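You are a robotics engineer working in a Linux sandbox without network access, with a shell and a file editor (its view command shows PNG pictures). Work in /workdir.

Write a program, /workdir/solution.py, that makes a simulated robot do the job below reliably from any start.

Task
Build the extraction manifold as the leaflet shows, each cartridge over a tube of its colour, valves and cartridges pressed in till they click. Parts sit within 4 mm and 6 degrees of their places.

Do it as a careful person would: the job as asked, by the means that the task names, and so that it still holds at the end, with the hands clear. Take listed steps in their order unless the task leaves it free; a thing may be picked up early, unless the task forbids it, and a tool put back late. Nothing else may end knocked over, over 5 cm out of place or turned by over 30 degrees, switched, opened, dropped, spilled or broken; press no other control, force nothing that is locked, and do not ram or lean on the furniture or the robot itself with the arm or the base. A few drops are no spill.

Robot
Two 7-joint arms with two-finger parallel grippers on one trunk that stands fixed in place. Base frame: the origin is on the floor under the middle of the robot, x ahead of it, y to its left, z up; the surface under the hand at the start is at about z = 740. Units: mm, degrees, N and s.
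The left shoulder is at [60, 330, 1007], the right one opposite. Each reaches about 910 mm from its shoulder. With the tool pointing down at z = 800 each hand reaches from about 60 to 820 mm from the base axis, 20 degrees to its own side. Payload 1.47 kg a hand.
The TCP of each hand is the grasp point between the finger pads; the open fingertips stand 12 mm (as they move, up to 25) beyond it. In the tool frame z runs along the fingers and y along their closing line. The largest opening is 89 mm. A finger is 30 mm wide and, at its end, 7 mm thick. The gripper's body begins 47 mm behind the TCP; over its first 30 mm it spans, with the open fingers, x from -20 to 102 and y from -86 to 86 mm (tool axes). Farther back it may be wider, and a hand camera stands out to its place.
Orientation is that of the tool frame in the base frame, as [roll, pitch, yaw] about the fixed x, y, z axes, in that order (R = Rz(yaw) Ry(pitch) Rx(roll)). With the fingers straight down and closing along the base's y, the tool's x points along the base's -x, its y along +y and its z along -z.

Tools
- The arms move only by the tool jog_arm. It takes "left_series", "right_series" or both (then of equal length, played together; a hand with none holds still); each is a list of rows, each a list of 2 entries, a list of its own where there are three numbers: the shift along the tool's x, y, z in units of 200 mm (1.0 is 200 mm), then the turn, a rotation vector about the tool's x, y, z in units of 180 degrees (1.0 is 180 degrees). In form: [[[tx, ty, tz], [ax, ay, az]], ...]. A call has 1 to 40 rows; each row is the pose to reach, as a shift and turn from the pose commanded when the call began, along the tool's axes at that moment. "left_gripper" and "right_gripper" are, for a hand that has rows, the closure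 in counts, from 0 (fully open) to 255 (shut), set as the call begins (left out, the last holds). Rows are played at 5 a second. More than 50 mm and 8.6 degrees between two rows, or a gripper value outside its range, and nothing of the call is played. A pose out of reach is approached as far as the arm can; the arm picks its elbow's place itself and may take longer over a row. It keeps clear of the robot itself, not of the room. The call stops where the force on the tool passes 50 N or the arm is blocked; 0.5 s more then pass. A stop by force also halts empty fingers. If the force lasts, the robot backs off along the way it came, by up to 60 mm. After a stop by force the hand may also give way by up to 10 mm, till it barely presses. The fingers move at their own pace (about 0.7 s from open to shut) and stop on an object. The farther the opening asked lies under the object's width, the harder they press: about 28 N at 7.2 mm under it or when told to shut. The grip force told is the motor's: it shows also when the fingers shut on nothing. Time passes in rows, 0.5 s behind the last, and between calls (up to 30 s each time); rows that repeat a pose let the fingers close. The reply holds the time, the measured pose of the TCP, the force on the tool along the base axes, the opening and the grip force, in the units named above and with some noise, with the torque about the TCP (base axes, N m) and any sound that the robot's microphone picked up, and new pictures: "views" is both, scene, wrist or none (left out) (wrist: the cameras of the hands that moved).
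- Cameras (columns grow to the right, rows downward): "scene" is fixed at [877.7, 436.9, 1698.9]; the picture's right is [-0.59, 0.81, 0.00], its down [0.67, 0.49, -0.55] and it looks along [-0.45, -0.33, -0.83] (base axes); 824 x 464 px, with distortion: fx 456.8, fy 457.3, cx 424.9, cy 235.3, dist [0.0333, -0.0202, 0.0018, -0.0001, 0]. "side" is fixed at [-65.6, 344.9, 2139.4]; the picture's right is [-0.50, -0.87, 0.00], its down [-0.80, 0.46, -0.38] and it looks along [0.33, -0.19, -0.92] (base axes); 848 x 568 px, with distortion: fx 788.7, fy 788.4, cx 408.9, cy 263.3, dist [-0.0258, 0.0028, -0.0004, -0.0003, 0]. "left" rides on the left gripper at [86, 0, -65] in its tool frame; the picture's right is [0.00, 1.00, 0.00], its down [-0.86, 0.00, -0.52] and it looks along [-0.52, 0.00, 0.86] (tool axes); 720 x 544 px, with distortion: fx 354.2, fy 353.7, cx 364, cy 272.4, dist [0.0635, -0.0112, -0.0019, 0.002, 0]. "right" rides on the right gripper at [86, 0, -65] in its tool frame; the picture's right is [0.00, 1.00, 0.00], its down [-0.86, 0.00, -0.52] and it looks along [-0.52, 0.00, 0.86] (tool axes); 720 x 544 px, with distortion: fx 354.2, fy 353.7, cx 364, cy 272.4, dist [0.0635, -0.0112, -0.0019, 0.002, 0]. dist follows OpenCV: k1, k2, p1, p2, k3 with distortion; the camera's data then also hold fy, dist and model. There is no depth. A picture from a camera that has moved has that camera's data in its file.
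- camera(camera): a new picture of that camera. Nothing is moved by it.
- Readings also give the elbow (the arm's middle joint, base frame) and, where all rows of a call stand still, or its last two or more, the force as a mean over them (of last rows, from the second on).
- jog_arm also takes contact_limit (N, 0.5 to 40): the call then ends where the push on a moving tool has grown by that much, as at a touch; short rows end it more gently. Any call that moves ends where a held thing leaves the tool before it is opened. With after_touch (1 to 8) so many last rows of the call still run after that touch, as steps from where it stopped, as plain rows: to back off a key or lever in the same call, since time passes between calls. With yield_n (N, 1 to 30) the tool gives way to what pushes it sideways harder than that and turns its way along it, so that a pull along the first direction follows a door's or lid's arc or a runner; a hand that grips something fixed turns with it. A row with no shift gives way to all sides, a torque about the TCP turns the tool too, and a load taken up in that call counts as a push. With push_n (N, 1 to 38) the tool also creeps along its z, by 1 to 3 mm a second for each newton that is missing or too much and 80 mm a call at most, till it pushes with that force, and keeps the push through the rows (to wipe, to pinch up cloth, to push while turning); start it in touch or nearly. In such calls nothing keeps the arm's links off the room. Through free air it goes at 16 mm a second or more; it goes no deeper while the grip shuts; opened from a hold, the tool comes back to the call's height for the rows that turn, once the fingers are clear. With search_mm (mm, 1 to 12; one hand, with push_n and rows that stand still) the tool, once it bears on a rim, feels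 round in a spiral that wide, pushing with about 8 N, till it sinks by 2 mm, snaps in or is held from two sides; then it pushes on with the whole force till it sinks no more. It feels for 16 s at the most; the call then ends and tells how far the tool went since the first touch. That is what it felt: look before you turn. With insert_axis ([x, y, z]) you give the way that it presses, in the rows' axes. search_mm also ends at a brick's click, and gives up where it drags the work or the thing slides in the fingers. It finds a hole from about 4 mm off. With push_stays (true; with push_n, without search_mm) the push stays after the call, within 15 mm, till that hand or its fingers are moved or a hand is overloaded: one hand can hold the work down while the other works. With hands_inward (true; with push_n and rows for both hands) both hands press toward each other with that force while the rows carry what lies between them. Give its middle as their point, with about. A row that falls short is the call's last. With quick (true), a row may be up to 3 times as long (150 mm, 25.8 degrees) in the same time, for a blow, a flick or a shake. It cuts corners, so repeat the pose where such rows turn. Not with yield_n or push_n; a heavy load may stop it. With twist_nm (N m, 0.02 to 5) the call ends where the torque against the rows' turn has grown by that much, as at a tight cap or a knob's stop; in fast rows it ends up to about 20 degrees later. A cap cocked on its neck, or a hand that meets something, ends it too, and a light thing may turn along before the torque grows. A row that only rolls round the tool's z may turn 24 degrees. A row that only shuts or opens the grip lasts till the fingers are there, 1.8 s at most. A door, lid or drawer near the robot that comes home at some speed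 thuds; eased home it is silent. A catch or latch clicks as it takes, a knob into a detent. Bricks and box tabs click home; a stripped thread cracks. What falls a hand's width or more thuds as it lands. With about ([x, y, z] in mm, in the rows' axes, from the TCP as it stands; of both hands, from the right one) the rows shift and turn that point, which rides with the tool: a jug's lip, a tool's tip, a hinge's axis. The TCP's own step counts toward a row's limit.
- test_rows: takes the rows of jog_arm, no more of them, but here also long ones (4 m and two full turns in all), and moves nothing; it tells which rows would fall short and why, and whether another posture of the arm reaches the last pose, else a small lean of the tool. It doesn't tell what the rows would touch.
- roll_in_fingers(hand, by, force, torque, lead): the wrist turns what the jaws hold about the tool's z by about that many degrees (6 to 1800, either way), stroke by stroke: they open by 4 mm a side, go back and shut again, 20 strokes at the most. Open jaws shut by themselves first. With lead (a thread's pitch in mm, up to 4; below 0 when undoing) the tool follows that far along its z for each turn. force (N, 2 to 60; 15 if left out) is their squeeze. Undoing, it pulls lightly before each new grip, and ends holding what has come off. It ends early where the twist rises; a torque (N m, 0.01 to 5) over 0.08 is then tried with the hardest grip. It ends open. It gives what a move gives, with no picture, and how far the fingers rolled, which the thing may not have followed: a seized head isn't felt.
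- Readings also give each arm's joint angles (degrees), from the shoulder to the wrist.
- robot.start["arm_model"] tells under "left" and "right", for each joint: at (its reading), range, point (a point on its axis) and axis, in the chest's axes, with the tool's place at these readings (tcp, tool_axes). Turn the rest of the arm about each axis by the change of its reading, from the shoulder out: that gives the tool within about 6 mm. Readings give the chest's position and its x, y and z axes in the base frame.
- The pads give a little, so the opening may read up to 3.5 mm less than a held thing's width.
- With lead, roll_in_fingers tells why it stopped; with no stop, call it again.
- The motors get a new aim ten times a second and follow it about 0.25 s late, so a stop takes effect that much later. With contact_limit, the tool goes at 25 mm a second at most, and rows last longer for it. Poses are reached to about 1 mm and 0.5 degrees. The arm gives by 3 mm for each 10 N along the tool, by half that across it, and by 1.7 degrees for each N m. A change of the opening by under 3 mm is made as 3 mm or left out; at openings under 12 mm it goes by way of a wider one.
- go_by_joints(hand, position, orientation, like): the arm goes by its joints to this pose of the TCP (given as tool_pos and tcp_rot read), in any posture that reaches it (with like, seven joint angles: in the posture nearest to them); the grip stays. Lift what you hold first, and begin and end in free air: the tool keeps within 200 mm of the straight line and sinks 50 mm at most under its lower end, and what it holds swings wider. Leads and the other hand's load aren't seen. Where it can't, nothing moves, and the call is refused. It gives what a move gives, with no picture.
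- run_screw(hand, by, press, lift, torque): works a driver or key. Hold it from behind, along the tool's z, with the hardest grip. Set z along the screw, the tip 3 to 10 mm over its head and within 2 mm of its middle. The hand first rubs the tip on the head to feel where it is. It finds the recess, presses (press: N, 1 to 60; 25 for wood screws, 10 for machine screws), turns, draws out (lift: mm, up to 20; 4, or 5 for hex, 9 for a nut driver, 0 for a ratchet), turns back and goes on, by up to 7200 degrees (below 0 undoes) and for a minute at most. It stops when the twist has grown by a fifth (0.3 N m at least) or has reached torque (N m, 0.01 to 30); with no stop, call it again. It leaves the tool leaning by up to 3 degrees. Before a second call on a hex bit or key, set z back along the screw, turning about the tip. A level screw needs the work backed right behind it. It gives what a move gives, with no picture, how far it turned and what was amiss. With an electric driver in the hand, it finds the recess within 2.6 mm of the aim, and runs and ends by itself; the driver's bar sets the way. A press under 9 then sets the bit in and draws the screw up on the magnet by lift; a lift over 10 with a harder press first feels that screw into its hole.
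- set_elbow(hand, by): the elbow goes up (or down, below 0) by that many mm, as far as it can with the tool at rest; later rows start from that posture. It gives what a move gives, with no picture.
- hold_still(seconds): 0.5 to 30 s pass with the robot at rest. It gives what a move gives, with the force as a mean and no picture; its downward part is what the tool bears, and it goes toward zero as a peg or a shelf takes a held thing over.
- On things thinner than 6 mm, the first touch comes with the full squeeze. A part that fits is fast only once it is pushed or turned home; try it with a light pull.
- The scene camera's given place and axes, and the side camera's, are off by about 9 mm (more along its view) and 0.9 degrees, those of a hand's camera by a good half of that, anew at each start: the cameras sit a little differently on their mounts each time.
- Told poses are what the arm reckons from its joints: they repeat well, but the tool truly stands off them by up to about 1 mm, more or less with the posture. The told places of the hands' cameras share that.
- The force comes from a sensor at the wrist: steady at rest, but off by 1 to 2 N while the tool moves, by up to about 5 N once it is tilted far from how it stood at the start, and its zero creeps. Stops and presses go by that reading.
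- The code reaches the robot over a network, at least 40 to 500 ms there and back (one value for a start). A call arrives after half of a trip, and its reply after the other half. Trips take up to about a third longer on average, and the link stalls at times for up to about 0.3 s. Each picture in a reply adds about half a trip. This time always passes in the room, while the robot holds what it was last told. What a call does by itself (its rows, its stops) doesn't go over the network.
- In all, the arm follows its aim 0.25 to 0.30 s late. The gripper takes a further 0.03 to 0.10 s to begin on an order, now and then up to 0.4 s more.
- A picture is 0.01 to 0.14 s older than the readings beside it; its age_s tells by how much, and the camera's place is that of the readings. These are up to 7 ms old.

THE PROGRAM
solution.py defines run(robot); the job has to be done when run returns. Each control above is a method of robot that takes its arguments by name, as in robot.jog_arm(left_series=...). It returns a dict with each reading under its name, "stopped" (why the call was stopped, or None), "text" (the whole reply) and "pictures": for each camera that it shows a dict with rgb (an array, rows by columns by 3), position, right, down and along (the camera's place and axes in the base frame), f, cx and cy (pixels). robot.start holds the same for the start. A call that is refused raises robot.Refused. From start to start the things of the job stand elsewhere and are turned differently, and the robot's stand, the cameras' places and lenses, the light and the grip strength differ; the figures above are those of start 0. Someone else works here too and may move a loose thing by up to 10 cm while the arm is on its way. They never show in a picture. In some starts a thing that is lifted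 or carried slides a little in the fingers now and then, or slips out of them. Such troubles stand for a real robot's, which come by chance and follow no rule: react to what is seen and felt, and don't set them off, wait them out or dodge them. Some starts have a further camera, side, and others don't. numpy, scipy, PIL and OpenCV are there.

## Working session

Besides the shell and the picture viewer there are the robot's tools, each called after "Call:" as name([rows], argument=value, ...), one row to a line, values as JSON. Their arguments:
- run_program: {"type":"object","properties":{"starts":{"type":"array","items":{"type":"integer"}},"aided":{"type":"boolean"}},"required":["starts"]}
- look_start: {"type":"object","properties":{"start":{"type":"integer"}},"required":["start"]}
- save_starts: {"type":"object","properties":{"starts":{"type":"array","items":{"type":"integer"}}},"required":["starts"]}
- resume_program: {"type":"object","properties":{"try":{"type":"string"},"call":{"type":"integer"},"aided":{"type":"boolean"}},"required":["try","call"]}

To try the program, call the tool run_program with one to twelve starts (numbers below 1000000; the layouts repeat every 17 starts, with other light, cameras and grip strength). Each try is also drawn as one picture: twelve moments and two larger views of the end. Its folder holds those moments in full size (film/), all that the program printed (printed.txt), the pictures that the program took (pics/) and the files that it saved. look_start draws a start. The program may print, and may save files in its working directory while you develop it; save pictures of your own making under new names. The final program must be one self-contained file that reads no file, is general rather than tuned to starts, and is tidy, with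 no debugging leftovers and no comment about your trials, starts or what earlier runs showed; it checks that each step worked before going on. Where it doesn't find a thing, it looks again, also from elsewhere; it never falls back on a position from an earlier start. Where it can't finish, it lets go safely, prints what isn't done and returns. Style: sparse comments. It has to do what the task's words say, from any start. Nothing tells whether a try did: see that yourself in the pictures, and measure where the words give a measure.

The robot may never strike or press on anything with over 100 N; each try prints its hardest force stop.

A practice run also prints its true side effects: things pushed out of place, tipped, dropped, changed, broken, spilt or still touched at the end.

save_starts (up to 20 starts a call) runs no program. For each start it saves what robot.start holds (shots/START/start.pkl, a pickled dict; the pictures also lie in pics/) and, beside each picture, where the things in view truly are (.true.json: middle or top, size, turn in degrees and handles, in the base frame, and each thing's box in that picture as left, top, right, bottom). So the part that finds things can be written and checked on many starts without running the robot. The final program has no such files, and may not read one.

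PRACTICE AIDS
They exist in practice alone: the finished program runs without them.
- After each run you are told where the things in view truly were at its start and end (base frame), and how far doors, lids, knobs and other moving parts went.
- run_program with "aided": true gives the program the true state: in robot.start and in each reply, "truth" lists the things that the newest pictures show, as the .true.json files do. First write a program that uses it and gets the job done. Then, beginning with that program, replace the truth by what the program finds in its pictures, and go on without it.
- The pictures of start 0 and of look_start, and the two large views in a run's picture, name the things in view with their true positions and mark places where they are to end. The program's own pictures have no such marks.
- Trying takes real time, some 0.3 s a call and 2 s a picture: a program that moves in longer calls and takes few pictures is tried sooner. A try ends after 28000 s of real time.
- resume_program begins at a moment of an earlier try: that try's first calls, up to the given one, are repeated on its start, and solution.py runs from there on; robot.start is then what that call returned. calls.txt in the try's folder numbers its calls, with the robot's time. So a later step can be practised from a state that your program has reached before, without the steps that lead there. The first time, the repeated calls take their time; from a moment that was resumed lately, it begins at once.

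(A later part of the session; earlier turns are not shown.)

```bash
cd /workdir; ls; wc -l src/*.py dev/*.py; cat build.py
```

```text
build.py
data
dev
pics
runs
shots
solution.py
src
start0
tmp
  136 src/a_geometry.py
  206 src/b_shapes.py
  208 src/c_vision.py
  185 src/d_search.py
  217 src/e_arm.py
  131 src/f_bench.py
  359 src/g_job.py
   46 dev/base0.py
   48 dev/cal1.py
    9 dev/fake.py
   30 dev/hooks.py
   78 dev/kin.py
   56 dev/lab.py
   13 dev/mont.py
   35 dev/off.py
  119 dev/probe_survey.py
   20 dev/replay.py
    7 dev/t_common.py
    6 dev/t_go.py
    6 dev/truth.py
   83 dev/wrap.py
 1998 total
import glob, sys
src = '\n\n'.join(open(f).read() for f in sorted(glob.glob('/workdir/src/*.py')))
if len(sys.argv) > 1:
    args = sys.argv[2:]
    replay = [a for a in args if ':' in a]
    for a in args:
        if a.endswith('.py'): src += '\n\n' + open(a).read()
    src += '\n\nREPLAY = %r\n' % (replay[0] if replay else None) + open('/workdir/dev/wrap.py').read()
open('/workdir/solution.py', 'w').write(src)
```

```bash
cd /workdir; cat src/a_*.py src/b_*.py
```

```text
"""Builds the extraction manifold: rack, tubes, lid, valves, cartridges.

The left hand assembles. The right hand picks lying parts up and hands them over.
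Units are mm, degrees and N.
"""
import functools
import itertools

import cv2
import numpy as np
from scipy import ndimage
from scipy.optimize import least_squares
from scipy.spatial.transform import Rotation

TABLE = 740.0
X, Y, Z = np.eye(3)


# ---------------------------------------------------------------- geometry

def length(v):
    return np.linalg.norm(v, axis=-1)


def unit(v):
    v = np.asarray(v, float)
    return v / (length(v)[..., None] + 1e-12)


def dot(a, b):
    return (a * b).sum(-1)


def cross(a, b):
    return a[..., [1, 2, 0]] * b[..., [2, 0, 1]] - a[..., [2, 0, 1]] * b[..., [1, 2, 0]]


def turn(axis, degrees=1.0):
    return cv2.Rodrigues(np.asarray(axis, float) * np.radians(degrees))[0]


def rotvec(R):
    return Rotation.from_matrix(R).as_rotvec(degrees=True)


def wrap(degrees):
    return (degrees + 180.0) % 360.0 - 180.0


def heading(v):
    return np.degrees(np.arctan2(v[1], v[0]))


def frame(z, x):
    """Axes with the given z, and with x as near to the given one as can be."""
    z = unit(z)
    x = unit(x - z * (z @ x))
    return np.c_[x, cross(z, x), z]


def downward(yaw, lean=0.0):
    """Tool axes with the fingers down; the camera looks toward `yaw`, and so does the lean."""
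    return turn(Z, yaw) @ turn(Y, -lean) @ np.diag([-1.0, 1.0, -1.0])


class Pose:
    def __init__(self, p=(0, 0, 0), R=np.eye(3)):
        self.p, self.R = np.array(p, float), R

    def __matmul__(self, other):
        return Pose(self(other.p), self.R @ other.R)

    def __add__(self, shift):
        return Pose(self.p + shift, self.R)

    def __sub__(self, shift):
        return Pose(self.p - shift, self.R)

    def __call__(self, points):
        return self.p + np.asarray(points) @ self.R.T

    def local(self, points):
        return (points - self.p) @ self.R

    def inverse(self):
        return Pose(-self.p @ self.R, self.R.T)

    @property
    def yaw(self):
        return heading(self.R[:, 0])


def standing(x, y, yaw, z=TABLE):
    return Pose((x, y, z), turn(Z, yaw))


class Box:
    def __init__(self, pose, half):
        self.pose, self.half = pose, half

    def moved(self, pose):
        return Box(pose @ self.pose, self.half)

    def distance(self, points):
        d = np.abs(self.pose.local(points)) - self.half
        return length(np.maximum(d, 0)) + np.minimum(d.max(-1), 0)

    def hides(self, eye, points):
        start = self.pose.local(eye)
        way = self.pose.local(points) - start + 1e-9
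        a, b = (-self.half - start) / way, (self.half - start) / way
        near, far = np.minimum(a, b).max(-1), np.maximum(a, b).min(-1)
        return (near < far) & (far > 0) & ((1 - near) * length(way) > 1.0)

    def skin(self, spacing):
        ticks = [np.linspace(-h, h, int(np.ceil(2 * h / spacing)) + 1) for h in self.half]
        points = np.stack(np.meshgrid(*ticks), -1).reshape(-1, 3)
        return self.pose(points[(np.abs(points) > self.half - 1e-6).any(1)])


def span(x, y, z, R=np.eye(3)):
    """A box from its range along each axis; a single number is a half width."""
    ranges = np.array([(-r, r) if np.isscalar(r) else sorted(r) for r in (x, y, z)], float)
    return Box(Pose(R @ ranges.mean(1), R), (ranges[:, 1] - ranges[:, 0]) / 2)


def clearance(points, boxes, most=200.0):
    """Each point's distance from the nearest box."""
    flat = points.reshape(-1, 3)
    middle = (flat.min(0) + flat.max(0)) / 2
    reach = length(flat.max(0) - middle) + most
    least = np.full(points.shape[:-1], most)
    for box in boxes:
        if box.distance(middle) < reach:
            least = np.minimum(least, box.distance(points))
    return least
# ---------------------------------------------------------------- shapes

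GREY, RED, YELLOW, BLUE, GREEN, OWN = range(6)
COLOURS = {RED: "red", YELLOW: "yellow", BLUE: "blue"}
COLUMNS = {RED: -46.0, YELLOW: 0.0, BLUE: 46.0}
GRID = [(x, y) for y in (24.0, -24.0) for x in COLUMNS.values()]
ROW = [(x, 0.0) for x in np.arange(-100.0, 101.0, 40.0)]
LENS = Pose((86.4, 0, -65.8), np.array([[0, -0.8555, -0.5179], [1, 0, 0], [0, -0.5179, 0.8555]]))
LENS_TILT = 31.2


def edge(points, tangent, outward, channel, face, other=None):
    """Samples of an edge whose inside is high in `channel`.

    With two faces it shows as an outline; with one it is a mark on that face.
    """
    columns = points, tangent, outward, face, -np.asarray(face) * 0 if other is None else other
    return np.c_[np.hstack(np.broadcast_arrays(*map(np.atleast_2d, columns))),
                 np.full(len(points), channel)]


def line(a, b, spacing):
    count = max(1, round(length(b - a) / spacing))
    return a + (np.arange(count)[:, None] + 0.5) / count * (b - a)


def spokes(count, offset=0.0):
    angles = 2 * np.pi * (np.arange(count) + offset) / count
    return np.c_[np.cos(angles), np.sin(angles), np.zeros(count)]


def box_edges(box, channel, spacing, trim=0.5, axes=(0, 1, 2)):
    rows = []
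    for i, s, t in itertools.product(axes, (-1, 1), (-1, 1)):
        j, k = (i + 1) % 3, (i + 2) % 3
        along, a, b = box.pose.R[:, i], s * box.pose.R[:, j], t * box.pose.R[:, k]
        middle = box.pose.p + a * box.half[j] + b * box.half[k]
        end = along * (box.half[i] - trim)
        rows.append(edge(line(middle - end, middle + end, spacing), along, a + b, channel, a, b))
    return rows


def rectangle(middle, u, v, channel, face, spacing, sign=1):
    return [edge(line(middle + s * a - 0.85 * b, middle + s * a + 0.85 * b, spacing), unit(b),
                 sign * s * unit(a), channel, face)
            for a, b in ((u, v), (v, u)) for s in (-1, 1)]


def holes(places, z, radius, face=Z, sign=-1):
    out = spokes(12)
    return [edge(radius * out + (x, y, z), cross(Z, out), sign * out, GREY, face) for x, y in places]


class Shape:
    """A thing that stands on the bench; its origin is under its middle."""

    def __init__(self, name, top, half, boxes, edges, places=(), knob=None, opaque=None):
        self.name, self.top, self.half, self.places, self.knob = name, top, half, places, knob
        self.boxes = boxes + ([span(7, 7, (top, knob))] if knob else [])
        self.opaque = self.boxes if opaque is None else opaque
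        self.edges = np.vstack(edges)
        self.points = np.vstack([box.skin(15) for box in self.boxes])

    def hides(self, eye, points):
        if not self.knob:
            return np.zeros(len(points), bool)
        return span(9, 9, (self.top + 1, self.knob + 2)).hides(eye, points)


def plate(name, half, top, thick, places, radius, knob=None):
    outline = box_edges(span(*half, (top - thick, top)), GREY, 9, trim=8, axes=(0, 1))
    return Shape(name, top, half, [span(*half, (0, top))], outline + holes(places, top, radius),
                 places, knob)


def tank():
    walls = [span((s * 75, s * 83), 58, (0, 113)) for s in (-1, 1)]
    walls += [span(83, (s * 50, s * 58), (0, 113)) for s in (-1, 1)]
    fittings = span(66, (-88, -58), (0, 70))
    edges = rectangle(113 * Z, 83 * X, 58 * Y, GREY, Z, 6) + rectangle(113 * Z, 75 * X, 50 * Y, GREY, Z, 6, -1)
    for (colour, x), face in itertools.product(COLUMNS.items(), (-Y, Y)):
        edges += rectangle(np.array([x, -58, 99]), 12 * X, 8 * Z, colour, face, 5)
    return Shape("tank", 113, (83, 58), walls + [fittings, span(83, 58, (0, 11))], edges)


def leaflet():
    slope = turn(X, 57.5)
    board = span(210, (0, 297), (-3, 4), slope).moved(Pose((0, -20, 0)))
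    edges = [edge(line(np.array([-205, -20, 3]), np.array([205, -20, 3]), 12), X, -Y, GREY, Z)]
    for s in (-1, 1):
        corner = np.array([s * 210, -20, 5])
        edges.append(edge(line(corner, corner + 200 * slope[:, 1], 12), slope[:, 1], s * X, GREY, slope[:, 2]))
    return Shape("leaflet", 3, (210, 20), [board, span(210, (-20, 172), (0, 6)), span(210, (135, 172), (0, 250))], edges)


class Rod:
    """A round part. Its origin is the middle of its top; z runs to its tip and x to its tap.

    `rest` is the height of its top and its slope when it lies. It is picked up `across` so far
    from its top, and held from above with the fingertips at `depth`.
    """

    def __init__(self, name, sections, rest, across, depth, tap=None, bore=None):
        self.name, self.sections, self.tap = name, sections, tap
        self.rest, self.across, self.depth = rest, across, depth
        self.length = sections[-1][1]
        self.radius = self.radius_at(self.length / 2)
        mark = tap or next(span(r, r, (a, b)) for a, b, r, channel in sections if channel == OWN)
        self.mark, self.mark_half = mark.pose.p, mark.half
        self.boxes = [span(r, r, (a, b)) for a, b, r, _ in sections] + ([tap] if tap else [])
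        self.opaque = self.boxes
        self.core = np.outer(np.linspace(3, self.length - 12, 8), Z)
        self.points = np.vstack([r * spokes(8) + s * Z for a, b, r, _ in sections
                                 for s in np.linspace(a, b, 2 + int((b - a) / 12))]
                                + ([tap.skin(14)] if tap else []))
        edges = box_edges(tap, GREEN, 1.5) if tap else []
        edges += holes([(0, 0)], 0, bore, -Z) if bore else []
        out, before, after = spokes(32), spokes(32, -0.5), spokes(32, 0.5)
        for a, b, r, channel in sections:
            if channel is None:
                continue
            edges += [edge(r * out + s, Z, out, channel, before, after) for s in line(a * Z, b * Z, 2.5)]
            for s, end in ((a, -Z), (b, Z)):
                rim = r * out + s * Z
                if channel == OWN:
                    edges.append(edge(rim, cross(Z, out), end, OWN, out))
                elif self.radius_at(s + end[2] * 0.1) < r - 0.5:
                    edges.append(edge(rim, cross(Z, out), out + end, channel, out, end))
        self.edges = np.vstack(edges)

    def radius_at(self, s):
        return sum(r * ((s >= a) & (s < b)) for a, b, r, _ in self.sections)

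    def hides_mark(self, eyes):
        return (eyes[:, 0] < -0.8 * length(eyes[:, :2])) & bool(self.tap)

    def hides(self, eye, points):
        way = points + np.array([1.5, 3, 5, 8, 12, 17, 23, 30])[:, None, None] * unit(eye - points)
        hidden = (length(way[..., :2]) < self.radius_at(way[..., 2]) - 0.4).any(0)
        return hidden | Box(self.tap.pose, self.tap.half - 0.3).hides(eye, points) if self.tap else hidden


TANK = tank()
LEAFLET = leaflet()
RACK = plate("rack", (73.5, 48.5), 58, 4, GRID, 9, knob=96)
LID = plate("lid", (83, 58), 38, 13, GRID, 5.25, knob=59)
LOW_STAND = plate("valve stand", (125, 32), 20, 8, ROW, 2.6)
HIGH_STAND = plate("stand", (125, 32), 48, 8, ROW, 9)
VALVE = Rod("valve", [(0, 27, 6, GREY), (27, 34.6, 1.9, GREY)], (6, 0), 30, 10,
            tap=span((9.2, 13), 1.4, (11.5, 25)), bore=2.3)
CARTRIDGE = Rod("cartridge", [(0, 2.5, 9.9, GREY), (2.5, 6.5, 7.9, GREY), (6.5, 30.4, 8.15, OWN),
                              (30.4, 66.3, 7.9, GREY), (66.3, 74.1, 2, GREY)], (9.8, 1.7), 48, 14)
TUBE = Rod("tube", [(0, 2, 8, None), (2, 20, 8.3, OWN), (20, 85, 8, None)], (8, 0), 50, 22)


class Thing:
    def __init__(self, shape, pose, colour=GREY):
        self.shape, self.pose, self.colour = shape, pose, colour
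        self.support = self.seen = 0.0

    def __str__(self):
        return f"{COLOURS.get(self.colour, '')} {self.shape.name}".strip()

    @property
    def upright(self):
        return self.pose.R[2, 2] < -0.9

    def at(self, pose):
        return Thing(self.shape, pose, self.colour)

    def boxes(self):
        return [box.moved(self.pose) for box in self.shape.boxes]

    def points(self):
        return self.pose(self.shape.points)

    def places(self):
        return self.pose([(x, y, self.shape.top) for x, y in self.shape.places])


def solids(things):
    return [box for thing in things for box in thing.boxes()]


def screens(things):
    return [box.moved(thing.pose) for thing in things for box in thing.shape.opaque]


def fingertip(width):
    """How far the fingers stand beyond the TCP; they swing on 56 mm links."""
    return np.sqrt(56 ** 2 - (width / 2 - 8.5) ** 2) - 30.6


def gripper(width):
    """Boxes in the tool frame: first the fingers, then their links, the body and the camera."""
    tip, w = fingertip(width), width / 2
    boxes = []
    for s in (-1, 1):
        boxes += [span(15, (s * w, s * (w + 4)), (tip - 42, tip)),
                  span(8, (s * w, s * (w + 7.5)), (tip - 42, tip)),
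                  span(8, (s * w, s * (w + 13)), (tip - 42, tip - 14)),
                  span(13, (s * (w + 1), s * (w + 20)), (tip - 58, tip - 38)),
                  span(15, (s * 8, s * max(56, w + 32)), (-55, tip - 56))]
    return boxes + [span(7, 50 + 0.83 * w, (-88, -50)), span((-24, 31), 51, (-80, -47)),
                    span((-34, 36), 51, (-150, -80)), span(40, 54, (-195, -150)), span(65, 65, (-260, -195)),
                    span((-56, -30), 18, (-118, -81)), span((36, 72), 6, (-128, -95)), span((70, 109), 15, (-100, -64))]
```

```bash
cd /workdir; cat src/c_*.py src/d_*.py
```

```text
# ---------------------------------------------------------------- vision

def channels(rgb):
    r, g, b = np.moveaxis(rgb.astype(np.float32), -1, 0)
    return np.stack([(r + g + b) / 3, r - np.maximum(g, b), np.minimum(r, g) - b,
                     b - np.maximum(r, g), g - np.maximum(r, b)])


def vividness(rgb):
    return channels(rgb) / (rgb.max(-1) + 25.0)


def mounted(told, mount):
    return told @ Pose(mount[:3], turn(mount[3:]))


class View:
    """An undistorted hand-camera picture; `mount` is that camera's correction, shared by its views."""

    def __init__(self, picture, mount, fingers):
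        self.K = np.array([[picture["f"], 0, picture["cx"]], [0, picture["fy"], picture["cy"]], [0, 0, 1]])
        size = picture["rgb"].shape[1::-1]
        maps = cv2.initUndistortRectifyMap(self.K, np.array(picture["dist"]), None, self.K, size, cv2.CV_32FC1)
        self.rgb = cv2.remap(picture["rgb"], *maps, cv2.INTER_CUBIC, borderMode=cv2.BORDER_REPLICATE)
        self.margin = np.array([26, 14])
        axes = np.c_[picture["right"], picture["down"], picture["along"]]
        self.told = Pose(picture["position"], Rotation.from_matrix(axes).as_matrix())
        self.mount, self.fingers = mount, fingers

    @property
    def pose(self):
        return mounted(self.told, self.mount)

    def project(self, points, pose=None):
        q = (pose or self.pose).local(points) @ self.K.T
        return q[..., :2] / np.maximum(q[..., 2:], 1.0)

    def ray(self, pixel):
        return unit(self.pose.R @ np.linalg.solve(self.K, np.r_[pixel, 1]))

    def shows(self, points, boxes=()):
        uv, eye = self.project(points), self.pose.p
        shown = ((uv > self.margin) & (uv < self.rgb.shape[1::-1] - self.margin)).all(-1)
        for box in (*self.fingers, *boxes):
            if shown.any():
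                shown[shown] = ~box.hides(eye, points[shown])
        return shown

    def sample(self, uv):
        return cv2.remap(self.rgb, uv.astype(np.float32), None, cv2.INTER_LINEAR,
                         borderMode=cv2.BORDER_REPLICATE)


def plan(middle, half, step, z):
    x, y = np.meshgrid(*(m + np.arange(-h, h + step / 2, step) for m, h in zip(middle, half)))
    return np.stack([x, y, np.full_like(x, z)], -1)


def outline_field(views, grid):
    """Low inside bright outlines that lie in the grid's plane, high just outside them."""
    total, count = np.zeros((2, *grid.shape[:2]), np.float32), 0.5
    for view in views:
        shown = ndimage.binary_erosion(view.shows(grid), iterations=3, border_value=1)
        grey = np.log(view.sample(view.project(grid)).mean(-1, dtype=np.float32) + 30)
        slope = np.array(np.gradient(cv2.GaussianBlur(grey, None, 0.8)))
        total += shown * slope / (np.hypot(*slope) + 0.06)
        count = count + shown
    total /= count
    return cv2.GaussianBlur(np.gradient(total[0], axis=0) + np.gradient(total[1], axis=1), None, 0.7)


def locate(shape, views, middle, half, yaws, count=1, floor=TABLE, step=2.0):
    """The likeliest places of a shape's outline around `middle`."""
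    radius = int(np.hypot(*shape.half) / step) + 2
    grid = plan(middle, np.add(half, radius * step), step, floor + shape.top)
    field = outline_field(views, grid).astype(np.float32)
    around = plan((0, 0), (radius * step,) * 2, step, 0)
    scores = []
    for yaw in yaws:
        inside = (shape.half - np.abs(around @ turn(Z, yaw))[..., :2]).min(-1)
        template = np.clip(inside / step + 0.5, 0, 1)
        if shape is TANK:
            template -= np.clip((inside - 8) / step + 0.5, 0, 1)
        scores.append(-cv2.matchTemplate(field, template.astype(np.float32), cv2.TM_CCORR))
    best, which = np.max(scores, 0), np.argmax(scores, 0)
    places = grid[radius:-radius, radius:-radius]
    found = []
    for _ in range(count):
        peak = np.unravel_index(best.argmax(), best.shape)
        found.append(Thing(shape, standing(*places[peak][:2], yaws[which[peak]], floor)))
        best[length(places - places[peak]) < 25] = -np.inf
    return found


def match_edges(view, thing, pose, reach, boxes):
    """For each visible edge sample: its place, image normal, the pixel found and how clearly."""
    rows = thing.shape.edges
    eye = pose.local(view.pose.p)
    sight = unit(eye - rows[:, :3])
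    first, second = dot(sight, rows[:, 9:12]), dot(sight, rows[:, 12:15])
    rows = rows[np.where(rows[:, 12:15].any(1), first * second < 0, first > 0.3)]
    rows = rows[~thing.shape.hides(eye, rows[:, :3]) & view.shows(pose(rows[:, :3]), boxes)]
    if not len(rows):
        return None
    uv = view.project(pose(rows[:, :3]))
    along = unit(view.project(pose(rows[:, :3] + 0.1 * rows[:, 3:6])) - uv)
    normal = along[:, ::-1] * (1, -1)
    normal *= np.sign(dot(normal, view.project(pose(rows[:, :3] + 0.1 * rows[:, 6:9])) - uv))[:, None]
    pixels = max(1.5, reach * view.K[0, 0] / np.median(length(eye - rows[:, :3])))
    offsets = np.arange(-np.ceil(pixels) - 2, np.ceil(pixels) + 2.1, 0.5)
    across = uv[:, None] + offsets[:, None] * normal[:, None]
    rgb = np.mean([view.sample(across + s * along[:, None]) for s in (-0.8, 0, 0.8)], 0)
    channel = np.where(rows[:, 15] == OWN, thing.colour, rows[:, 15]).astype(int)
    index = np.arange(len(rows))
    fall = -2 * ndimage.gaussian_filter1d(channels(rgb)[channel, index], 1.4, order=1, mode="nearest")
    peaks = fall * (fall >= np.roll(fall, 1, 1)) * (fall >= np.roll(fall, -1, 1)) * (np.abs(offsets) <= pixels)
    best = (np.sqrt(np.maximum(peaks, 0)) * np.exp(-(offsets / pixels) ** 2)).argmax(1).clip(1, len(offsets) - 2)
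    a, b, c = (fall[index, best + k] for k in (-1, 0, 1))
    offset = offsets[best] + 0.25 * np.clip((a - c) / np.minimum(a - 2 * b + c, -1e-6), -1, 1)
    clarity = np.clip(peaks[index, best] / (2.5 + 0.035 * rgb.mean(-1)[index, best]) - 0.5, 0, 1)
    return rows[:, :3], normal, uv + offset[:, None] * normal, clarity, pixels


def fit(thing, views, spread, boxes=(), axes=np.eye(3), pivot=None, reaches=(6, 4, 2.5, 1.5, 1)):
    """The thing moved onto its edges in the views.

    `spread` is how far it may shift along, and turn about, `axes`. The result's `support` is the
    share of its visible edges that were found, and `seen` is their number.
    """
    pivot = thing.pose.p if pivot is None else pivot
    # Each view gets a small image shift and a glare width of its own.
    stiffness = 1 / np.r_[spread, [0.5, 0.5, 0.5] * len(views)] ** 2
    x = np.zeros(len(stiffness))

    def posed():
        R = turn(axes @ x[3:6])
        return Pose(pivot + axes @ x[:3] + R @ (thing.pose.p - pivot), R @ thing.pose.R)

    for reach in reaches:
        matches = [match_edges(view, thing, posed(), reach, boxes) for view in views]
        for _ in range(3):
            H, g, pose = np.diag(stiffness), stiffness * x, posed()
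            found = seen = 0
            for k, (view, match) in enumerate(zip(views, matches)):
                if match is None:
                    continue
                local, normal, target, clarity, pixels = match
                points, own = pose(local), slice(6 + 3 * k, 9 + 3 * k)
                uv = view.project(points)
                slope = np.stack([dot(normal, view.project(points + 0.01 * e) - uv) for e in np.eye(3)], 1) / 0.01
                J = np.zeros((len(points), len(x)))
                J[:, :3] = slope @ axes
                J[:, 3:6] = np.radians(cross(points - pivot - axes @ x[:3], slope) @ axes)
                J[:, own] = np.c_[normal, np.ones(len(points))]
                error = dot(normal, uv - target) + J[:, own] @ x[own]
                weight = clarity / (1 + (error / (0.4 * pixels)) ** 2) ** 2
                H += J.T @ (weight[:, None] * J)
                g += J.T @ (weight * error)
                found += clarity[np.abs(error) < 0.6 * pixels].sum()
                seen += len(points)
            x -= np.linalg.solve(H, g)
    result = thing.at(posed())
    result.support, result.seen = found / max(seen, 1), seen
    return result


def fit_standing(thing, views, boxes=(), give=0.3, **options):
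    return fit(thing, views, (8, 8, give, 0.1, 0.1, 4), boxes, **options)


def find_dots(view, thing):
    """Pairs of a place on the thing and the pixel of the dark dot that is seen there."""
    pairs = []
    for local, place in zip(thing.shape.places, thing.places()):
        grid = plan(place[:2], (11, 11), 0.5, place[2])
        if not view.shows(grid[::11, ::11]).all():
            continue
        grey = view.sample(view.project(grid)).mean(-1)
        dark = np.clip(1 - grey / np.percentile(grey, 70), 0.12, 1) - 0.12
        if dark.max() < 0.2:
            continue
        middle = (grid * dark[..., None]).sum((0, 1)) / dark.sum()
        if dark[length(grid - middle) > 8].sum() < 0.03 * dark.sum():
            pairs.append(((*local, thing.shape.top), view.project(middle)))
    return pairs


def calibrate(views, things):
    """Corrects the mount of the views' camera from the dots on the things; returns the dots that agree."""
    sightings = []
    for view, (k, thing) in itertools.product(views, enumerate(things)):
        if view.shows(thing.places()).sum() >= 3:
            here = locate(thing.shape, [view], thing.pose.p[:2], (26, 26), thing.pose.yaw + np.arange(-4, 5, 2))[0]
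            pairs = find_dots(view, fit_standing(here, [view], give=3))
            if len(pairs) >= 3:
                sightings.append((view, k, *map(np.array, zip(*pairs))))
    if len(sightings) < 3:
        return 0

    def errors(x):
        poses = [standing(*place) for place in x[6:].reshape(-1, 3)]
        misses = [view.project(poses[k](local), mounted(view.told, x[:6])) - uv for view, k, local, uv in sightings]
        return np.r_[np.vstack(misses).ravel(), 0.1 * x[:3], x[3:6]]

    start = np.r_[np.zeros(6), np.ravel([(*thing.pose.p[:2], thing.pose.yaw) for thing in things])]
    x = least_squares(errors, start, loss="soft_l1", f_scale=0.7).x
    views[0].mount[:] = x[:6]
    return int((length(errors(x)[:-6].reshape(-1, 2)) < 1.5).sum())
# ---------------------------------------------------------------- search

def find_standing(shape, views, others, middle=(520, 110), half=(320, 540), last=None):
    """The best supported thing of that shape that stands clear of the others, or None."""
    yaws = np.arange(51.0, 130.0, 3.0) if shape is LEAFLET else np.arange(0.0, 180.0, 3.0)
    floor = last.pose.p[2] if last else TABLE
    best, bar = None, 0.45
    for guess in [last] * bool(last) + locate(shape, views, middle, half, yaws, 4, floor):
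        if guess is not last and clearance(guess.pose(Z[None]), solids(others))[0] < 30:
            continue
        for flip in {TANK: (0, 180), LEAFLET: (180,)}.get(shape, (0,)) if guess is not last else (0,):
            thing = fit_standing(guess.at(guess.pose @ Pose(R=turn(Z, flip))), views, screens(others),
                                 give=3 if shape is HIGH_STAND else 1)
            if thing.seen > 40 and thing.support > bar:
                best, bar = thing, thing.support + 0.1 * (guess is last)
    return best


def find_again(thing, views, others):
    """A standing thing at or near its last place, turned as little as its symmetry allows."""
    found = find_standing(thing.shape, views, others, thing.pose.p[:2], (120, 120), thing)
    if found and thing.shape is not TANK and abs(wrap(found.pose.yaw - thing.pose.yaw)) > 90:
        found.pose = found.pose @ Pose(R=turn(Z, 180))
    return found


def find_by_dots(shape, views):
    """A thing with dots, found in single views of a camera whose mount is not yet known."""
    sightings = [(len(find_dots(view, thing)) + thing.support, thing) for view in views
                 for guess in locate(shape, [view], (450, -50), (230, 300), np.arange(50, 131, 4), 4)
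                 for thing in [fit_standing(guess, [view], give=3)]]
    score, thing = max(sightings, key=lambda sighting: sighting[0])
    return thing if score > 4 else None


def spots(view):
    """Coloured patches in a view: colour, ray and area on a unit sphere."""
    vivid = vividness(cv2.GaussianBlur(view.rgb, None, 0.8))
    for colour in (RED, YELLOW, BLUE, GREEN):
        _, _, stats, middles = cv2.connectedComponentsWithStats((vivid[colour] > 0.2).astype(np.uint8))
        for area, middle in zip(stats[1:, cv2.CC_STAT_AREA], middles[1:]):
            ray = view.ray(middle)
            if area >= 6:
                yield colour, ray, area * (ray @ view.pose.R[:, 2]) ** 3 / view.K[0, 0] ** 2


def lying(shape, yaw, roll=0.0):
    """Axes of a rod at rest with its tip toward `yaw` and its tap rolled away from straight up."""
    return turn(Z, yaw) @ turn(Y, shape.rest[1]) @ frame(X, Z) @ turn(Z, roll)


def likeness(shape, colour, poses, views, boxes):
    """How much the views look like the rod, for each of the poses."""
    places, axes = np.array([pose.p for pose in poses])[:, None], np.array([pose.R for pose in poses])
    axis = axes[:, None, :, 2]
    s, r, channel = np.array([(s, r, channel) for a, b, r, channel in shape.sections if b - a > 5 and channel is not None
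                              for s in np.linspace(a + 2.5, b - 2.5, 1 + int((b - a) / 8))]).T
    core, r, n = places + s[:, None] * axis, r[:, None], 2 * len(s)
    half = shape.mark_half[2]
    mark = places + (shape.mark + np.outer((2 - half, 0, half - 2, -half - 2.5, half + 2.5), Z)) @ axes.transpose(0, 2, 1)
    ends = places + np.array([[-5], [shape.length + 5]]) * axis
    total, count = 0.0, 3.0
    for view in views:
        side = unit(cross(axis, mark[:, 1:2] - view.pose.p))
        front = cross(axis, side)
        points = np.concatenate([core + r * (0.9 * front + k * side) for k in (-0.45, 0.45)]
                                + [core + k * (r + 3.5) * side for k in (-1, 1)]
                                + [ends, mark + shape.mark_half[1] * front], 1)
        shown, rgb = view.shows(points, boxes), view.sample(view.project(points))
        shown[:, -5:] &= ~shape.hides_mark(((view.pose.p - places) @ axes)[:, 0])[:, None]
        vivid = np.clip(vividness(rgb)[colour] / 0.12 - 1, -1, 1)
        grey = np.log(rgb.min(-1) + 20.0)
        lighter = np.clip((grey[:, :n] - grey[:, n:2 * n]) / 0.25 - 1, -1, 1)
        if shape.tap:
            lighter = np.maximum(lighter, np.minimum(vivid[:, :n], 0.5))
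        sides = np.where(np.tile(channel, 2) == OWN, np.minimum(vivid[:, :n], -vivid[:, n:2 * n]), lighter)
        beyond = np.clip((grey[:, :n].max(1)[:, None] - grey[:, -7:-5]) / 0.3 - 1, -1, 1)
        band = np.c_[vivid[:, -5:-2], np.minimum(-vivid[:, -2:], vivid[:, -5:-2].max(1)[:, None])]
        weight = np.c_[shown[:, :n] & shown[:, n:2 * n], shown[:, -7:-5] * (shape is not TUBE), 1.5 * shown[:, -5:]]
        total = total + (weight * np.c_[sides, beyond, band]).sum(1)
        count = count + weight.sum(1)
    return total / count


def search(rod, views, boxes, axes, shifts, turns=((0,), (0,), (0,)), pivot=None):
    """The rod at the likeliest of its poses when shifted along, and turned about, `axes`."""
    pivot = rod.pose.p if pivot is None else pivot
    turned = [Pose(pivot, turn(axes @ angles)) @ (rod.pose - pivot) for angles in itertools.product(*turns)]
    poses = [pose + axes @ shift for pose in turned for shift in itertools.product(*shifts)]
    scores = likeness(rod.shape, rod.colour, poses, views, boxes)
    best = poses[scores.argmax()]
    good = [pose for pose, score in zip(poses, scores) if score > scores.max() - 0.03 and np.trace(pose.R.T @ best.R) > 2.7]
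    return rod.at(Pose(np.mean([pose.p for pose in good], 0),
                       Rotation.from_matrix([pose.R for pose in good]).mean().as_matrix()))


def settle(rod, views, boxes):
    """Fits a rod that lies, or stands in a hole; the support also tells how like the rod it looks."""
    roll, reaches = 20 if rod.shape.tap else 0.01, (4, 2.5, 1.5, 1)
    if rod.upright:
        rod = fit(rod, views, (1.5, 1.5, 3, 1.5, 1.5, roll), boxes, reaches=reaches)
    else:
        axes, middle = frame(rod.pose.R[:, 2], Z), rod.pose(rod.shape.length / 2 * Z)
        rod = search(rod, views, boxes, axes, ((0,), (-3, 0, 3), range(-10, 11, 2)), ((-7, 0, 7), (0,), (0,)), middle)
        rod = fit(rod, views, (1, 6, 6, 10, 2, roll), boxes, axes, middle, reaches)
    score = likeness(rod.shape, rod.colour, [rod.pose], views, boxes)[0]
    rod.support = (rod.support + score) / 2 - 0.2 * (rod.shape is TUBE and not rod.upright)
    return rod


def rod_guesses(shape, eye, ray, scene):
    """Poses of a rod whose coloured mark lies on the ray."""
    guesses = []
    for yaw, roll in itertools.product(range(0, 360, 6), (-110, -45, 0, 45, 110) if shape.tap else (0,)):
        R = lying(shape, yaw, roll)
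        mark = R @ shape.mark
        guesses.append(Pose(eye + ray * (TABLE + shape.rest[0] + mark[2] - eye[2]) / ray[2] - mark, R))
    room = clearance(np.array([guess(shape.core) for guess in guesses]), screens(scene), 10).min(1)
    guesses = [guess for guess, free in zip(guesses, room > 1) if free]
    for stand in scene:
        if stand.shape is (LOW_STAND if shape is VALVE else HIGH_STAND):
            for hole, yaw in itertools.product(stand.places(), range(0, 360, 20) if shape.tap else (0,)):
                top = hole[2] + 27 if shape is VALVE else TABLE + 5 + shape.length
                pose = Pose((*hole[:2], top), downward(yaw))
                if length(cross(pose(shape.mark) - eye, ray)) < 12:
                    guesses.append(pose)
    return guesses


def overlap(rod, other):
    marks = rod.pose(rod.shape.mark) - other.pose(other.shape.mark)
    return clearance(rod.pose(rod.shape.core), other.boxes()).min() < 1 or length(marks) < 5


def find_rods(shapes, views, scene, near=None, radius=np.inf):
    """Rods of these shapes that the views show, the surest first."""
    boxes = screens(scene)
    patches = []
    for view in views:
        eye = view.pose.p
        for colour, ray, area in spots(view):
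            low, high = (eye + ray * (TABLE + h - eye[2]) / min(ray[2], -0.1) for h in (10, 85))
            area *= length(low - eye) ** 2
            on_bench = ray[2] < -0.45 and 170 < low[0] < 930 and -520 < high[1] < 760
            close = near is None or length(cross(near - eye, ray)) < radius
            sized = 8 < area < 300 if colour == GREEN else 60 < area < 1100
            if on_bench and close and sized and view.shows(high[None], boxes)[0]:
                patches.append((area * ray[2] ** 4, view, colour, ray, low, high))
    found = []
    for _, view, colour, ray, low, high in sorted(patches, key=lambda patch: -patch[0]):
        eye = view.pose.p
        if any(rod.colour == colour and rod.support > 0.55 and length(cross(rod.pose(rod.shape.mark) - eye, ray)) < 12
               for rod in found):
            continue
        witnesses = [other for other in views if other.shows(np.array([low, high]), boxes).any()]
        witnesses = sorted(witnesses, key=lambda other: (other is not view, length(other.pose.p - low)))[:4]
        for shape in shapes:
            guesses = rod_guesses(shape, eye, ray, scene) if (shape is VALVE) == (colour == GREEN) else []
            guesses = [guess for guess in guesses if view.shows(guess(shape.mark[None]), boxes)[0]]
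            if not guesses:
                continue
            scores = likeness(shape, colour, guesses, witnesses, boxes)
            axes = np.array([guess.R[:, 2] for guess in guesses])
            for best in {scores.argmax(), (scores - 9 * (axes @ axes[scores.argmax()] > 0.5)).argmax()}:
                if scores[best] > max(0.1, scores.max() - 0.3):
                    rod = settle(Thing(shape, guesses[best], colour), witnesses, boxes)
                    rivals = [other for other in found if overlap(rod, other) or overlap(other, rod)]
                    if rod.support > max([0.4] + [other.support for other in rivals]):
                        found = [other for other in found if other not in rivals] + [rod]
    return sorted(found, key=lambda rod: -rod.support)


def measure_offered(rod, views, boxes, axes):
    """A rod in the other hand; `axes` are toward that hand, along its closing line and along the rod."""
    grip, roll = rod.pose(rod.shape.across * Z), 20 if rod.shape.tap else 0.01
    steps = np.arange(-6, 7, 2)
    rod = search(rod, views, boxes, axes, (steps, (-3, 0, 3), steps), ((0,), (0,), range(0, 360, 15) if rod.shape.tap else (0,)))
    rod = search(rod, views, boxes, axes, ((-2, 0, 2), (-1, 0, 1), (-2, 0, 2)), ((0,), range(-15, 16, 5), (0,)), grip)
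    return fit(rod, views, (3, 2, 3, 1.5, 6, roll), boxes, axes, grip, (3, 2, 1.5, 1))


def measure_held(rod, view, axes):
    """A rod that hangs in the camera's own hand, with the height of its tip known."""
    tip, roll = rod.pose(rod.shape.length * Z), 10 if rod.shape.tap else 0.01
    return fit(rod, [view], (3, 1, 0.2, 1.5, 5, roll), (), axes, tip, (4, 2.5, 1.5, 1, 0.7))
```

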